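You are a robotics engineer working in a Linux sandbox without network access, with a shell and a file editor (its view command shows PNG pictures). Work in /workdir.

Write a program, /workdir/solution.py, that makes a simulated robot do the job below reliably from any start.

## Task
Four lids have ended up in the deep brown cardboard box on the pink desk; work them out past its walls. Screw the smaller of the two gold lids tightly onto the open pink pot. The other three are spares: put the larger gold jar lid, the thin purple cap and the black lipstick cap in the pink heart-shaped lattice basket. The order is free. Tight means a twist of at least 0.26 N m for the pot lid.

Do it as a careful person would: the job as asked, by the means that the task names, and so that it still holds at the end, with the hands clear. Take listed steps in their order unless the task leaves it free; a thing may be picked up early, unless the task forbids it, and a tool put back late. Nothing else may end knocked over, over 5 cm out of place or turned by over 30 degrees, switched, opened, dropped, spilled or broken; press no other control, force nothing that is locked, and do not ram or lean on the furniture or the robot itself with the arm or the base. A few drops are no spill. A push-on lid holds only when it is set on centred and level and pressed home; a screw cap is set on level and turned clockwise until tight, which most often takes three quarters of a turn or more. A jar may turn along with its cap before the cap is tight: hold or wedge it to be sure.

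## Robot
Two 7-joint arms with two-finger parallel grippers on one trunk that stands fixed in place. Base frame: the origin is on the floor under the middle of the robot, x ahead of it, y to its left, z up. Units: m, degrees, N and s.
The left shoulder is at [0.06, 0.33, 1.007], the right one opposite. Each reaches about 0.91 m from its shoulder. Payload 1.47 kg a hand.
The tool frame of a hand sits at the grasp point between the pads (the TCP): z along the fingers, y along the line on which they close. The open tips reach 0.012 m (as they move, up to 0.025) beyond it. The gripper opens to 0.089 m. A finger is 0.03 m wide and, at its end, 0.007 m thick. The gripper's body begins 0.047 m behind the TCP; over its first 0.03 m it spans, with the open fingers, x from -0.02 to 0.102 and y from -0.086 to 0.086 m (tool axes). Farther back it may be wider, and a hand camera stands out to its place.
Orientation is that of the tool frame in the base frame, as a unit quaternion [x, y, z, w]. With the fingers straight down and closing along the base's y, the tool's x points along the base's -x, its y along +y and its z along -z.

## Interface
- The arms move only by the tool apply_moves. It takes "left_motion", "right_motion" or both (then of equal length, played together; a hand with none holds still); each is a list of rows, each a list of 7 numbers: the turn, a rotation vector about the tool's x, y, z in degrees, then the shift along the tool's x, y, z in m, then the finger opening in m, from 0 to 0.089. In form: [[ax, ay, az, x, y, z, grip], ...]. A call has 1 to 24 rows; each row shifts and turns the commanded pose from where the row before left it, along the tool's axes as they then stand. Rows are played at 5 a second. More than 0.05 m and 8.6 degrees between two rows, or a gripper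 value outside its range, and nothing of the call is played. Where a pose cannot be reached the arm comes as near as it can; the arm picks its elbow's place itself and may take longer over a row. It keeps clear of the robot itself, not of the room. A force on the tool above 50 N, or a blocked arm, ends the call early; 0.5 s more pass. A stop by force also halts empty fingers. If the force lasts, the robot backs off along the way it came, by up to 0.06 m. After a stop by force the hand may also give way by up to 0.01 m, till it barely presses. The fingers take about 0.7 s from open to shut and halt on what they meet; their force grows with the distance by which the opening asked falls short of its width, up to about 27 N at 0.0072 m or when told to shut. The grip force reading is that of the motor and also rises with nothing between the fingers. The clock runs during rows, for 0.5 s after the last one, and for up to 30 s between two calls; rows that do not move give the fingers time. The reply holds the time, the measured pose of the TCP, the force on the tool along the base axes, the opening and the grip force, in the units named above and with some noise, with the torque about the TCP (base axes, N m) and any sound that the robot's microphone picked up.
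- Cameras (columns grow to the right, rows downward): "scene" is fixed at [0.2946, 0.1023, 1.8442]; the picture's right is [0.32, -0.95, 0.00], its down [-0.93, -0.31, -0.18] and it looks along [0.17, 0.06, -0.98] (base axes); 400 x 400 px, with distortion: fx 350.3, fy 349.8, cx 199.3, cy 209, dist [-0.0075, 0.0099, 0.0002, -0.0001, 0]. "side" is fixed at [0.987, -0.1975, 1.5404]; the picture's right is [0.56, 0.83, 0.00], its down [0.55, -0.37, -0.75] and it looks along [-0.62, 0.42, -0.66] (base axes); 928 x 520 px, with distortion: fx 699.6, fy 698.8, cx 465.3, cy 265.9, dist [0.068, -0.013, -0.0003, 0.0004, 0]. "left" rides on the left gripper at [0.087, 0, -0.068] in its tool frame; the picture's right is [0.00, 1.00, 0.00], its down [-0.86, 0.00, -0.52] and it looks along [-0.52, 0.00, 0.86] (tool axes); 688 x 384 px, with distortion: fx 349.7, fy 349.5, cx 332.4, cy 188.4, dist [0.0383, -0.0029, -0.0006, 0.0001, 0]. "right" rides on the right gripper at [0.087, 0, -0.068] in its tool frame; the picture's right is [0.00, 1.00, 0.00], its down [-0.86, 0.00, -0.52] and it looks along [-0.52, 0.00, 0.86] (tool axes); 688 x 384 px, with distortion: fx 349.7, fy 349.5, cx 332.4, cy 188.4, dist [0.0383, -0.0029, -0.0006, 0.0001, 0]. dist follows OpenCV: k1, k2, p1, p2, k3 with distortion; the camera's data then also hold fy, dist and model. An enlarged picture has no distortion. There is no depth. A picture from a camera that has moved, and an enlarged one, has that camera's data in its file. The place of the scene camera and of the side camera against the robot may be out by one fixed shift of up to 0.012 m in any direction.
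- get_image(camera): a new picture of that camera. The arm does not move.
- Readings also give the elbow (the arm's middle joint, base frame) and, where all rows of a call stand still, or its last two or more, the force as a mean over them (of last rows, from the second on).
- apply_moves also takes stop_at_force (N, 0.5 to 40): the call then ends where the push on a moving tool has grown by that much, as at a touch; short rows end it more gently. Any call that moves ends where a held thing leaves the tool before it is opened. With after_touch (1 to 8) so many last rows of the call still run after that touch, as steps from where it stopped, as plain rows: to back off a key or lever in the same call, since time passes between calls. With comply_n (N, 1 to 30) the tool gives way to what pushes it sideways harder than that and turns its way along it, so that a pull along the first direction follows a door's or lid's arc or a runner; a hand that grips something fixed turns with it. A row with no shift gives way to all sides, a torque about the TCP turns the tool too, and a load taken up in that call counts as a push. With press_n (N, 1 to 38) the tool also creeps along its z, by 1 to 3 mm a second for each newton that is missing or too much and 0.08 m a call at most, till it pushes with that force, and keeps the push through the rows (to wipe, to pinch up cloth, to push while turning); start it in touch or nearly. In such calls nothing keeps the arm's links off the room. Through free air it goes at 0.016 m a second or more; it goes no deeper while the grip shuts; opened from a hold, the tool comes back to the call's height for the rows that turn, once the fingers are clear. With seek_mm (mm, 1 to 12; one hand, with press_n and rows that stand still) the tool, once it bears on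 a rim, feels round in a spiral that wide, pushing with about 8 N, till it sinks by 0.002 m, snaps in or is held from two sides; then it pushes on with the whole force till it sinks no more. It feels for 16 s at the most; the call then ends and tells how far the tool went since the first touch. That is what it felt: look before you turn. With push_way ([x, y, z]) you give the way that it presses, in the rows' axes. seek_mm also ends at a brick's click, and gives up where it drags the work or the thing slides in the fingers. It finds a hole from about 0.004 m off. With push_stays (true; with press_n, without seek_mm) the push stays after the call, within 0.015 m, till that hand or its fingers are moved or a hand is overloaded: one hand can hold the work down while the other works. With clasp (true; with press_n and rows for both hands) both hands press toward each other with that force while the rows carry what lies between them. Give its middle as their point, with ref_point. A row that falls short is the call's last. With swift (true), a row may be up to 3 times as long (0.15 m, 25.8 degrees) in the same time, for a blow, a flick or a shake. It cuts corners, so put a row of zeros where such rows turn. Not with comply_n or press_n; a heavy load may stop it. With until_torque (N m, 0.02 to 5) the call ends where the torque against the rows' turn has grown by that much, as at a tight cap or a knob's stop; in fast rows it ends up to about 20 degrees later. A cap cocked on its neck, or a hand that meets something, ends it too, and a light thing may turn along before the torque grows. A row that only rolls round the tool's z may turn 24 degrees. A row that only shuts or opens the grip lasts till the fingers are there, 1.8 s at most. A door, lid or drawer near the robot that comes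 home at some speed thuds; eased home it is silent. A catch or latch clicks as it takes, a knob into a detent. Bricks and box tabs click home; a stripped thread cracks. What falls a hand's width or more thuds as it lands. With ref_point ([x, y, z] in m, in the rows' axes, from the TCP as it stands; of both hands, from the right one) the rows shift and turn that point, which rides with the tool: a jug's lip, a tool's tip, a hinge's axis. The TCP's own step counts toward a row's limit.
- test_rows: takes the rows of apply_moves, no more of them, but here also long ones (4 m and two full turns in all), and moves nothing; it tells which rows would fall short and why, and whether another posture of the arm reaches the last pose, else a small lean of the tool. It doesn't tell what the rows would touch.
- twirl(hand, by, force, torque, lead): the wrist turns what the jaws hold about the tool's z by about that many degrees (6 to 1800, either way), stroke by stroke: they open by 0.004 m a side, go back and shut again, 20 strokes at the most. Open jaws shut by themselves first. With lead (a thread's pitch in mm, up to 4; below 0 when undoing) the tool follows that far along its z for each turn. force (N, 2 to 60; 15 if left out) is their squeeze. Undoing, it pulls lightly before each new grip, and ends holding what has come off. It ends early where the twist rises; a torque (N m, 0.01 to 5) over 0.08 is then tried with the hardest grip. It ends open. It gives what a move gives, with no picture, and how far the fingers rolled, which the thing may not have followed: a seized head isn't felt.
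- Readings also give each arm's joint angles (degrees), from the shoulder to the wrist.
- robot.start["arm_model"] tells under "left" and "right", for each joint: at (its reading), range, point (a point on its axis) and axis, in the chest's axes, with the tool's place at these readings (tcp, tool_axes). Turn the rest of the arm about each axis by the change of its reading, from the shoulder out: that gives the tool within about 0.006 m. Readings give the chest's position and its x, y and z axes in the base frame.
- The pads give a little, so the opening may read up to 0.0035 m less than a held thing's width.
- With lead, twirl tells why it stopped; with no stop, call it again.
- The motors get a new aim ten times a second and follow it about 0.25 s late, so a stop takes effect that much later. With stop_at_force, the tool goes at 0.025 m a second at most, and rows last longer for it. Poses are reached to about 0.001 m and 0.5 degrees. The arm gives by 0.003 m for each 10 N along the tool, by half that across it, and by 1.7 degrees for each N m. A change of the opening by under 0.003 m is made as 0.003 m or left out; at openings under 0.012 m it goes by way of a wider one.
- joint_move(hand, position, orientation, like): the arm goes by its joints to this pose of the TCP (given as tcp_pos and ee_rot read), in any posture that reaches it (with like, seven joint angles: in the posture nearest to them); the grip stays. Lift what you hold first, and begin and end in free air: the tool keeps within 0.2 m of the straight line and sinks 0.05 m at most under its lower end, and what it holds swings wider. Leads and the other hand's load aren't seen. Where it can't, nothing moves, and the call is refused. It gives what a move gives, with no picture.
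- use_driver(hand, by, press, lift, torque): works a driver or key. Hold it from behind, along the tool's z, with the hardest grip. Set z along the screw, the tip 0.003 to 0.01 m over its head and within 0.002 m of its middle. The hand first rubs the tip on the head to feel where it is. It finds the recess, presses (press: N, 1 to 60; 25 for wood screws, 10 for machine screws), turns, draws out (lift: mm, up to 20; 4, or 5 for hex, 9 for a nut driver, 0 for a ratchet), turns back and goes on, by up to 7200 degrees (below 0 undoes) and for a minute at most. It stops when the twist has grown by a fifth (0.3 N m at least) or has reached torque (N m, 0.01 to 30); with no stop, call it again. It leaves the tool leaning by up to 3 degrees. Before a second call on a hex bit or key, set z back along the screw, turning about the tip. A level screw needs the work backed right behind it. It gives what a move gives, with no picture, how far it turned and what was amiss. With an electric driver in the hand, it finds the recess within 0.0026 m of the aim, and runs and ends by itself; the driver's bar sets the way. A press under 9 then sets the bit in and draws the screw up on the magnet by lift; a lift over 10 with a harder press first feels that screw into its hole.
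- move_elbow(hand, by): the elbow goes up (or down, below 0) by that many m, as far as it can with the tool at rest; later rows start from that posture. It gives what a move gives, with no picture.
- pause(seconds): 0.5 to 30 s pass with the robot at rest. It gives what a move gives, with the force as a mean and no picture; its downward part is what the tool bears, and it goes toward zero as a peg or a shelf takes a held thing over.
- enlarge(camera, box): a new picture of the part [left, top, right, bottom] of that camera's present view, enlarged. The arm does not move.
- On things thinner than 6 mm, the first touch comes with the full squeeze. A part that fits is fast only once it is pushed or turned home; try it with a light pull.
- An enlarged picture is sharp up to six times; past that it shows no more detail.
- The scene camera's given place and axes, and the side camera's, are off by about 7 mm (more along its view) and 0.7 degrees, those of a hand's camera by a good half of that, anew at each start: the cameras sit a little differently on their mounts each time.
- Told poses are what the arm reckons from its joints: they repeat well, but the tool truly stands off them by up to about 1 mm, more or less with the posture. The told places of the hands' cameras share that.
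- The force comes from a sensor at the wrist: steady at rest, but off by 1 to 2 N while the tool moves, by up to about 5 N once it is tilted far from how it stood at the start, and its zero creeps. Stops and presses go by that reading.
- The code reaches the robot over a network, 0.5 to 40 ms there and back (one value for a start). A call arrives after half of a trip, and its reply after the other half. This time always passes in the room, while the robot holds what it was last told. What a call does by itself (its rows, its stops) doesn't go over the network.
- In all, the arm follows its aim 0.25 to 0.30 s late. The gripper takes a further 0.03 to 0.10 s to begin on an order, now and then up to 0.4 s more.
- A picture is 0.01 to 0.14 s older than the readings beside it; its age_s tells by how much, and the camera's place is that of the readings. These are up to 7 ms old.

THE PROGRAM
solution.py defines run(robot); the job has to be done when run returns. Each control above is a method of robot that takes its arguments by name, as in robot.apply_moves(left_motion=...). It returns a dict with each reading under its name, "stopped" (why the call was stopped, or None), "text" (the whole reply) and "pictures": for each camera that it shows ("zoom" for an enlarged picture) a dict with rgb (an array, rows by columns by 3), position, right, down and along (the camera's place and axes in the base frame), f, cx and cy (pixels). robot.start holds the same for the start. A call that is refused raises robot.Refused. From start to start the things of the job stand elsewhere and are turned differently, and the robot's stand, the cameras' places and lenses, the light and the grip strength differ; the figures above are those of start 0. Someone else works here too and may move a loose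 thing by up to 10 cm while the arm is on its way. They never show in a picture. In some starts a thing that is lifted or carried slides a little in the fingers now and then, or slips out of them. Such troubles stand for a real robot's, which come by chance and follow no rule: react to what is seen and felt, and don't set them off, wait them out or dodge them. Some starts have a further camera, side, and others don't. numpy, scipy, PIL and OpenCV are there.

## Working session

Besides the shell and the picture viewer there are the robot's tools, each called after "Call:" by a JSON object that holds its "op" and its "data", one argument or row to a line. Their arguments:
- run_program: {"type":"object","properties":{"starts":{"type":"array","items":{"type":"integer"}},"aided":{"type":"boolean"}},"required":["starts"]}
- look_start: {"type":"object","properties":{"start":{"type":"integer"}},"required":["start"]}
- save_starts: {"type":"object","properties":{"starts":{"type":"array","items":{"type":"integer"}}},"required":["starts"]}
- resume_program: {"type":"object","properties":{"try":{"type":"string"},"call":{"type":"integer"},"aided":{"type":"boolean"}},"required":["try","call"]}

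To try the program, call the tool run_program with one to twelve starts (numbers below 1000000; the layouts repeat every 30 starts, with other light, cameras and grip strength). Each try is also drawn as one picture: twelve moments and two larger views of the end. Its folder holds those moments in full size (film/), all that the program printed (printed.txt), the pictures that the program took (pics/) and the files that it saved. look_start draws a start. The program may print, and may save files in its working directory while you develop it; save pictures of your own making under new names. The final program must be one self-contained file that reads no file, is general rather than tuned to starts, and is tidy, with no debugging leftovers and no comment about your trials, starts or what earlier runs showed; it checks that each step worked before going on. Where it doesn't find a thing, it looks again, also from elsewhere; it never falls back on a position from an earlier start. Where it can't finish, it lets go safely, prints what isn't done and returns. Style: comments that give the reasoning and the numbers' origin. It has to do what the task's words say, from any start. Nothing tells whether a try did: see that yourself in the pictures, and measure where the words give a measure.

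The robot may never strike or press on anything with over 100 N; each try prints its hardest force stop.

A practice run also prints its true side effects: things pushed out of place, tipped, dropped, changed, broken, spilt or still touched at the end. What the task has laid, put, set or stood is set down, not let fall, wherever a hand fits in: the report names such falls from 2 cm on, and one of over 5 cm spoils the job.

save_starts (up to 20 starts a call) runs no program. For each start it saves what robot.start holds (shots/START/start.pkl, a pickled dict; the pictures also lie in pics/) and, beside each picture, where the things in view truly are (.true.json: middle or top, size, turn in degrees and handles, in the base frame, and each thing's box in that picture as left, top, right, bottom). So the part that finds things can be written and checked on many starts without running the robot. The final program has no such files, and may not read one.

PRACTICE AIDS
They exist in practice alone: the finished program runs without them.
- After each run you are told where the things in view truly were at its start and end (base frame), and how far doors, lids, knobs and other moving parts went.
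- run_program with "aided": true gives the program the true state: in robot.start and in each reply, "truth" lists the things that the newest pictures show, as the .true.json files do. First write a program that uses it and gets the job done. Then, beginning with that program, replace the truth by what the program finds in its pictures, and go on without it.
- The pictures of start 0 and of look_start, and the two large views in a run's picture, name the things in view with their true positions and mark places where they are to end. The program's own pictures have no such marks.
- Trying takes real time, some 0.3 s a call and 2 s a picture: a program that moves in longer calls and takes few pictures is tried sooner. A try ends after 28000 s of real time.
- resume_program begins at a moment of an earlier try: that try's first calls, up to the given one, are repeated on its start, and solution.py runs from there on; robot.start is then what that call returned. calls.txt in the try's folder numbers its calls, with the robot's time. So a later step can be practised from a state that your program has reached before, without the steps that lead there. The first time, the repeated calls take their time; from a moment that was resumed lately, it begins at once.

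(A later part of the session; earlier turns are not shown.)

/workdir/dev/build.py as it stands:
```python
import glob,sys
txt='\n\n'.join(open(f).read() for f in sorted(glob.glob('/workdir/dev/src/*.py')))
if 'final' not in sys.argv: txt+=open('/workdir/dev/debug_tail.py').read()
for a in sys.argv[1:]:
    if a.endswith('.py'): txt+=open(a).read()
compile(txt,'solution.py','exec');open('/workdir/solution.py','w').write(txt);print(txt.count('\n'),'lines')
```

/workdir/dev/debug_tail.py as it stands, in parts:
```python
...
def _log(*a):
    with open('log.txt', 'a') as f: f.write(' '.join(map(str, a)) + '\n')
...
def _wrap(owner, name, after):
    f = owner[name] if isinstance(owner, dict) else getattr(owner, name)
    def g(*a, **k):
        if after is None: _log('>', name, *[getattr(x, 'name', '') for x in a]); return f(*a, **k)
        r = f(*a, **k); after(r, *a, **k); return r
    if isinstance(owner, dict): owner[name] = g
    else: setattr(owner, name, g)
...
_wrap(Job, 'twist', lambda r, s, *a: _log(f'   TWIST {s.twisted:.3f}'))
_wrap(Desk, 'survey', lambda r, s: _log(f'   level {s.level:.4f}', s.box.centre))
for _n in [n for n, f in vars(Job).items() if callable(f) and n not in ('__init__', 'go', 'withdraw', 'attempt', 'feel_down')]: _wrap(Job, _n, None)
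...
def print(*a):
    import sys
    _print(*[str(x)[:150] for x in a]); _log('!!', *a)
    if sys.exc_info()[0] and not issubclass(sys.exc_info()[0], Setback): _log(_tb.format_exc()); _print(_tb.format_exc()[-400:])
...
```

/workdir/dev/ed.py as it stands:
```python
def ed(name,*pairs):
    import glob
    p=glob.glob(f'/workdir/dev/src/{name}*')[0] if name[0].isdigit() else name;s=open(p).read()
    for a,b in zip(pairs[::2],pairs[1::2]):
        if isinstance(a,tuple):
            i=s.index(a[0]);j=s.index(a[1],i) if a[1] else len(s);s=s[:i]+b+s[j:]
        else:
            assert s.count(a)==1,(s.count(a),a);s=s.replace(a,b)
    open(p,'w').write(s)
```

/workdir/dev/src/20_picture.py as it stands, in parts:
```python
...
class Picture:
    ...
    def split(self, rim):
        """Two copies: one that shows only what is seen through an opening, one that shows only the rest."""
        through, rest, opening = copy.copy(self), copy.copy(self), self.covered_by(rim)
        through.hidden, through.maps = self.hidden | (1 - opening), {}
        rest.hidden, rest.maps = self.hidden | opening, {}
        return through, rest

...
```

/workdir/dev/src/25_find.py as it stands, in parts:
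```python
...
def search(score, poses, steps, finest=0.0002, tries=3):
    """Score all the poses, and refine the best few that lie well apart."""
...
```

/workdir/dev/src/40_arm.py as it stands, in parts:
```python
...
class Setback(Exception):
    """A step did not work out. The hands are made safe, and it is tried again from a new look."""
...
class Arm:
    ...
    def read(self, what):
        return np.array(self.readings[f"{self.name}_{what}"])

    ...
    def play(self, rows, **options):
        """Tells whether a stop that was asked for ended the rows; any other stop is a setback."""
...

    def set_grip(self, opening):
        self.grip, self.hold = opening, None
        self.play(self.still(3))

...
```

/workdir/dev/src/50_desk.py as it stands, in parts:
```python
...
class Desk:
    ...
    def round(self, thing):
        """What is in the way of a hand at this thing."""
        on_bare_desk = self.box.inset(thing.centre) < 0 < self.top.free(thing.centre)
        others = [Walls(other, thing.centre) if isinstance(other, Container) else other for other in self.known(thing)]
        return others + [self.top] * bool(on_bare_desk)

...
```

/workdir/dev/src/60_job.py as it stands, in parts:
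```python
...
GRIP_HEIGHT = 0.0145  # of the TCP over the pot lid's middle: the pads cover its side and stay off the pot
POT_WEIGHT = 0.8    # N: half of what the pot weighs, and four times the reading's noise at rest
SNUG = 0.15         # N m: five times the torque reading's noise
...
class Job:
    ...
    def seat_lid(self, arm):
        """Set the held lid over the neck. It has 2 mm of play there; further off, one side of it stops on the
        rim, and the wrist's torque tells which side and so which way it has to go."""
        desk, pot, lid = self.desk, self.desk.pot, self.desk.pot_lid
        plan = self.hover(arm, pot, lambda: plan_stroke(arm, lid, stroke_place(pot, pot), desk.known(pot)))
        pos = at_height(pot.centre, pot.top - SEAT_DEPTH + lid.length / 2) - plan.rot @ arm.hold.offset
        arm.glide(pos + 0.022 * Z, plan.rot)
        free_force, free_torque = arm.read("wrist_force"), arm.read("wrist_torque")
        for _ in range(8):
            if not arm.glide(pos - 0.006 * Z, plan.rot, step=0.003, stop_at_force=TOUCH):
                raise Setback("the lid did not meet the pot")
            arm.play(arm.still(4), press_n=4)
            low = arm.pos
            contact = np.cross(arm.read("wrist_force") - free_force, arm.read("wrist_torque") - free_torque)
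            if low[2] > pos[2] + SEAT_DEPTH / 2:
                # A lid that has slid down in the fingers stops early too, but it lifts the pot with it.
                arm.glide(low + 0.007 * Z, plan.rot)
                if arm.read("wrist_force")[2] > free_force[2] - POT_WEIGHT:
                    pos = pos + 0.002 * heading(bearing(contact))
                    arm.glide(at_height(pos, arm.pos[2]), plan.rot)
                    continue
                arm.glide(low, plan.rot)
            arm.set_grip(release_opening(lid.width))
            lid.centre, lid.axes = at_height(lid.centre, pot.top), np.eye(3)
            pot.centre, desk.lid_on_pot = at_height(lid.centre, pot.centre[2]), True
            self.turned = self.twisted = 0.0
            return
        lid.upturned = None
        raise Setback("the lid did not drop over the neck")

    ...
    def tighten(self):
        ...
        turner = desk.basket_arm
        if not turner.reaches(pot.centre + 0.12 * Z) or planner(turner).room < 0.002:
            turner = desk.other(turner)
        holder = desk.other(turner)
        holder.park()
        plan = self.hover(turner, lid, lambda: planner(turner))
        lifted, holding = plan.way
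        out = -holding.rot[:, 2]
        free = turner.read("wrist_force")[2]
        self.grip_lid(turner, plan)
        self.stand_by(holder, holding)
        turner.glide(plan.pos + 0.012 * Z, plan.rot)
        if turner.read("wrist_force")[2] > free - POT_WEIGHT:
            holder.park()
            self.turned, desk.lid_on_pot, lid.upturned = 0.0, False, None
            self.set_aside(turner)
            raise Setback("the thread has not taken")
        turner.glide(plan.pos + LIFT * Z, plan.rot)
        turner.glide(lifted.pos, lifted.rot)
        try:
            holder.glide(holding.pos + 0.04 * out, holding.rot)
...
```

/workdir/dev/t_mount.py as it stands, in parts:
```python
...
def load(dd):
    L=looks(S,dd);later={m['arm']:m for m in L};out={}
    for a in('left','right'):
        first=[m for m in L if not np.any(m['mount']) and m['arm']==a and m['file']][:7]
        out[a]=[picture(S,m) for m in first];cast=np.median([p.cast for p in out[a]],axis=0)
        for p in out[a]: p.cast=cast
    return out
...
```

```bash
cd /workdir; cat > solution.py <<'E'
import numpy as np
def run(robot):
    still=[[0,0,0,0,0,0,.089]]
    r=robot.apply_moves(left_motion=[[0,0,0,0,0,.01,.089]]+still*2)
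    print([k for k in r if 'left' in k or 'mean' in k]); print([l for l in r['text'].split('\n') if 'left' in l and 'force' in l])
    r=robot.pause(seconds=1.0)
    print([k for k in r if 'left' in k or 'mean' in k]); print([l for l in r['text'].split('\n') if 'left' in l and 'force' in l])
    for name,f in dict(two=lambda:robot.apply_moves(left_motion=[[0,0,0,0,0,.0002,.089]]+still*2),five=lambda:robot.apply_moves(left_motion=still*5),p1=lambda:robot.pause(seconds=1.0),p3=lambda:robot.pause(seconds=3.0)).items():
        R=[f() for _ in range(8)]
        for k in R[0]:
            if 'left' in k and ('force' in k or 'torque' in k) and 'grip' not in k: print(name,k,np.std([r[k] for r in R],axis=0).round(3))
E
```

```text
(no output)
```

Call:
{"op": "run_program", "data": {
  "starts": [35],
  "aided": true
}}

```text
start 35: the program ran to its end; ended at 65 s after 34 calls; force stops 0; side effects: none; picture: runs/029_start35/film.png
truly, at the start (base frame, m): rose balm pot middle [0.466, 0.038, 0.797], turned -59.0 degrees; jar lid middle [0.645, -0.03, 0.786], turned -90.0 degrees; lattice basket top [0.713, 0.287, 0.779], turned -90.0 degrees; lipstick cap middle [0.585, -0.08, 0.8], turned -90.0 degrees; marker cap middle [0.575, -0.02, 0.808], turned -90.0 degrees; gold hair clip middle [0.445, 0.132, 0.78], turned -2.0 degrees; finger ring middle [0.529, 0.151, 0.798], turned -79.0 degrees; finger ring middle [0.527, 0.182, 0.798], turned -84.0 degrees; finger ring middle [0.527, 0.213, 0.798], turned -93.0 degrees; finger ring middle [0.527, 0.244, 0.798], turned -94.0 degrees; finger ring middle [0.572, 0.157, 0.798], turned -82.0 degrees; finger ring middle [0.568, 0.184, 0.798], turned -81.0 degrees; finger ring middle [0.525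, 0.271, 0.798], turned -78.0 degrees; finger ring middle [0.569, 0.214, 0.798], turned -80.0 degrees; ring tray middle [0.546, 0.229, 0.791], turned -87.0 degrees; finger ring middle [0.564, 0.247, 0.798], turned -79.0 degrees
truly, at the end (base frame, m): rose balm pot middle [0.466, 0.038, 0.797], turned -59.0 degrees; jar lid middle [0.645, -0.03, 0.786], turned -90.0 degrees; lattice basket top [0.713, 0.287, 0.779], turned -90.0 degrees; lipstick cap middle [0.585, -0.08, 0.8], turned -90.0 degrees; marker cap middle [0.575, -0.02, 0.808], turned -90.0 degrees; gold hair clip middle [0.445, 0.132, 0.78], turned -2.0 degrees; finger ring middle [0.529, 0.151, 0.798], turned -79.0 degrees; finger ring middle [0.527, 0.182, 0.798], turned -84.0 degrees; finger ring middle [0.527, 0.213, 0.798], turned -93.0 degrees; finger ring middle [0.527, 0.244, 0.798], turned -94.0 degrees; finger ring middle [0.572, 0.157, 0.798], turned -82.0 degrees; finger ring middle [0.568, 0.184, 0.798], turned -81.0 degrees; finger ring middle [0.525, 0.271, 0.798], turned -78.0 degrees; finger ring middle [0.569, 0.214, 0.798], turned -80.0 degrees; ring tray middle [0.546, 0.229, 0.791], turned -87.0 degrees; finger ring middle [0.564, 0.247, 0.798], turned -79.0 degrees
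['left_tcp_pos', 'left_ee_rot', 'left_wrist_force', 'left_mean force', 'left_wrist_torque', 'left_gripper_width', 'left_gripper_force', 'left_joint angles', 'left_elbow', 'right_mean force', "left joints allow a turn about the tool's z of"]
['left_wrist_force: [-0.3, -0.2, -0.1]', 'left_mean force: [-0.22, -0.24, -0.35]', 'left_gripper_force: 0.0']
['left_tcp_pos', 'left_ee_rot', 'left_wrist_force', 'left_mean force', 'left_wrist_torque', 'left_gripper_width', 'left_gripper_force', 'left_joint angles', 'left_elbow', 'right_mean force']
['left_wrist_force: [-0.3, -0.1, 0.0]', 'left_mean force: [-0.33, -0.15, -0.08]', 'left_gripper_force: 0.0']
two left_wrist_force [0.083 0.097 0.105]
two left_mean force [0.05  0.045 0.117]
two left_wrist_torque [0.011 0.013 0.   ]
five left_wrist_force [0.043 0.07  0.099]
five left_mean force [0.024 0.017 0.013]
five left_wrist_torque [0.008 0.007 0.006]
p1 left_wrist_force [0.097 0.05  0.043]
p1 left_mean force [0.019 0.013 0.019]
p1 left_wrist_torque [0.009 0.012 0.   ]
p3 left_wrist_force [0.083 0.06  0.06 ]
p3 left_mean force [0.014 0.046 0.028]
p3 left_wrist_torque [0.013 0.009 0.005]
```

```bash
cd /workdir/dev; cat > /tmp/e.py <<'E'
import sys;sys.path.insert(0,'/workdir/dev')
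from ed import ed
ed('40','''    def set_grip(self, opening):
''','''    def load(self):
        """The downward pull on the hand at rest. The mean over a second is steady to 0.05 N, one reading to 0.3 N."""
        self.play(self.still(6))
        return -self.read("mean force")[2]

    def set_grip(self, opening):
''')
ed('60',"POT_WEIGHT = 0.8    # N: half of what the pot weighs, and four times the reading's noise at rest",
"POT_HANGS = 0.7     # N: half of what the pot weighs",
'''        free_force, free_torque = arm.read("wrist_force"), arm.read("wrist_torque")
''','''        free_load, free_force, free_torque = arm.load(), arm.read("wrist_force"), arm.read("wrist_torque")
''',
'''if arm.read("wrist_force")[2] > free_force[2] - POT_WEIGHT:''','''if arm.load() < free_load + POT_HANGS:''',
'''        free = turner.read("wrist_force")[2]
''','''        free_load = turner.load()
''',
'''if turner.read("wrist_force")[2] > free - POT_WEIGHT:''','''if turner.load() < free_load + POT_HANGS:''')
ed('debug_tail.py',"_wrap(Desk, 'survey',","_wrap(Arm, 'load', lambda r, a: _log(f'   LOAD {r:.2f}'))\n_wrap(Desk, 'survey',")
E
python3 /tmp/e.py; for s in 49 52 53; do grep -B4 -A12 -m1 '!!' ../runs/028_start$s/log.txt | grep -E ' l n|!!|see jar' | cut -c1-200 | sed 's/ e\[[^]]*\]//;s/ T\[[^]]*\]//'; done; grep -h 'heard' ../runs/028_start*/log.txt | grep -o "\['heard.*" | sort | uniq -c; grep -c . /dev/null; for d in ../runs/028_start*; do echo ${d##*start} $(grep -E 'F\[' $d/log.txt | python3 -c "
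import sys,re,numpy as np
F=[np.linalg.norm(eval(re.search(r'F(\[.*?\])',l)[1])) for l in sys.stdin];print(round(max(F),1))") $(grep -c '> slide' $d/log.txt) $(grep -c ' test ' $d/log.txt); done | paste -sd'|'
```

```text
  #82 t121.4 apply l n3  p[0.6619, 0.0552, 0.8026] a[200.  33.   0.] F[-0.3, 0.3, 0.4] w0.0887 g0.0 J7 62.3   
  #83 t122.8 apply l n3  p[0.6619, 0.0552, 0.8027] a[200.  33.  -0.] F[-0.2, -0.1, 0.4] w0.0815 g27.7 J7 62.3   
  #84 t124.4 apply l n6  p[0.662, 0.0559, 0.9132] a[200.  32.  -0.] F[-0.1, -0.3, 0.1] w0.0 g22.5 J7 58.5 H[-70.8  -7.1  85.1]/0/0 STOP stopped in row 5 (left ha
!! put the jar lid in the basket: the jar lid slipped out of the fingers
  #85 t126.2 apply l n3  p[0.6619, 0.0559, 0.9132] a[200.  32.  -0.] F[0.1, -0.2, 0.2] w0.0887 g0.0 J7 58.5   
  #87 t128.9 apply l n11  p[0.6231, 0.0719, 0.996] a[155.  31.  -0.] F[0.0, 0.1, 0.7] w0.0887 g0.1 J7 -5.8   
   see jar lid [0.6426 0.0561 0.7853 0.     0.    ] score 0.80 ERR [-0.4 -0.9 -0.7] tilt 0 yaw -96.0
  #90 t131.9 apply l n3  p[0.6131, -0.0458, 0.8024] a[199.  32.   0.] F[0.9, 1.1, -0.2] w0.0889 g0.1 J7 79.7   
  #91 t133.3 apply l n3  p[0.6131, -0.0458, 0.8024] a[199.  32.   0.] F[0.8, 0.9, -0.2] w0.0817 g27.7 J7 79.7   
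  #92 t134.8 apply l n6  p[0.6139, -0.0466, 0.9145] a[199.  32.  -0.] F[0.4, 0.4, -0.6] w0.0 g16.2 J7 73.4 H[-69.5 -11.   87.8]/0/0 STOP stopped in row 5 (left 
!! put the jar lid in the basket: the jar lid slipped out of the fingers
  #93 t136.6 apply l n3  p[0.6138, -0.0466, 0.9143] a[199.  32.  -0.] F[0.8, 0.4, -0.5] w0.0889 g0.1 J7 73.4   
  #95 t139.6 apply l n12  p[0.5783, -0.0252, 0.9958] a[146.  31.  -0.] F[0.7, 0.0, -0.4] w0.0889 g0.0 J7 -1.7   
   see jar lid [ 0.5966 -0.0409  0.7852  0.      0.    ] score 0.94 ERR [ 0.6  0.1 -0.8] tilt 0 yaw -96.0
  #78 t119.8 apply l n3  p[0.662, 0.0538, 0.8029] a[199.  32.  -0.] F[0.0, -0.6, 0.1] w0.0889 g0.0 J7 63.4   
  #79 t121.2 apply l n3  p[0.662, 0.0537, 0.803] a[199.  32.  -0.] F[0.1, -0.5, -0.1] w0.0816 g27.8 J7 63.4   
  #80 t123.0 apply l n6  p[0.6618, 0.0534, 0.9158] a[199.  32.  -0.] F[0.0, -0.7, 0.3] w0.0 g20.1 J7 59.1 H[-69.8  -6.2  89.9]/0/0 STOP stopped in row 5 (left ha
!! put the jar lid in the basket: the jar lid slipped out of the fingers
  #81 t124.8 apply l n3  p[0.6619, 0.0536, 0.9159] a[199.  32.  -0.] F[0.0, -0.6, 0.2] w0.0889 g0.1 J7 59.1   
  #83 t127.6 apply l n11  p[0.6238, 0.0694, 0.9971] a[155.  31.  -0.] F[0.2, -0.1, 0.2] w0.0889 g0.2 J7 -4.7   
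   see jar lid [0.6464 0.0546 0.7863 0.     0.    ] score 0.65 ERR [ 0.4 -0.4  0.3] tilt 0 yaw -113.0
0
31 7.5 2 0|35 10.1 9 0|39 8.3 2 0|41 7.6 2 0|42 8.2 2 0|44 6.3 2 0|47 8.4 2 0|49 7.9 3 0|51 8.3 2 0|52 7.8 3 0|53 7.7 3 0|59 8.2 2 0
```

```bash
cd /workdir/dev; cat > /tmp/e.py <<'E'
import sys;sys.path.insert(0,'/workdir/dev')
from ed import ed
ed('60','''            raise Setback("the lid is not on the pot")
''','''            raise Setback("the lid is not on the pot")
        print(f"the pot lid is screwed on with a twist of {self.twisted:.2f} N m")
''')
E
python3 /tmp/e.py; python3 build.py final; cp -r src /tmp/src_030; cp ../solution.py /tmp/solution_030.py; grep -c "_log\|open(" ../solution.py
```

```text
1798 lines
0
```

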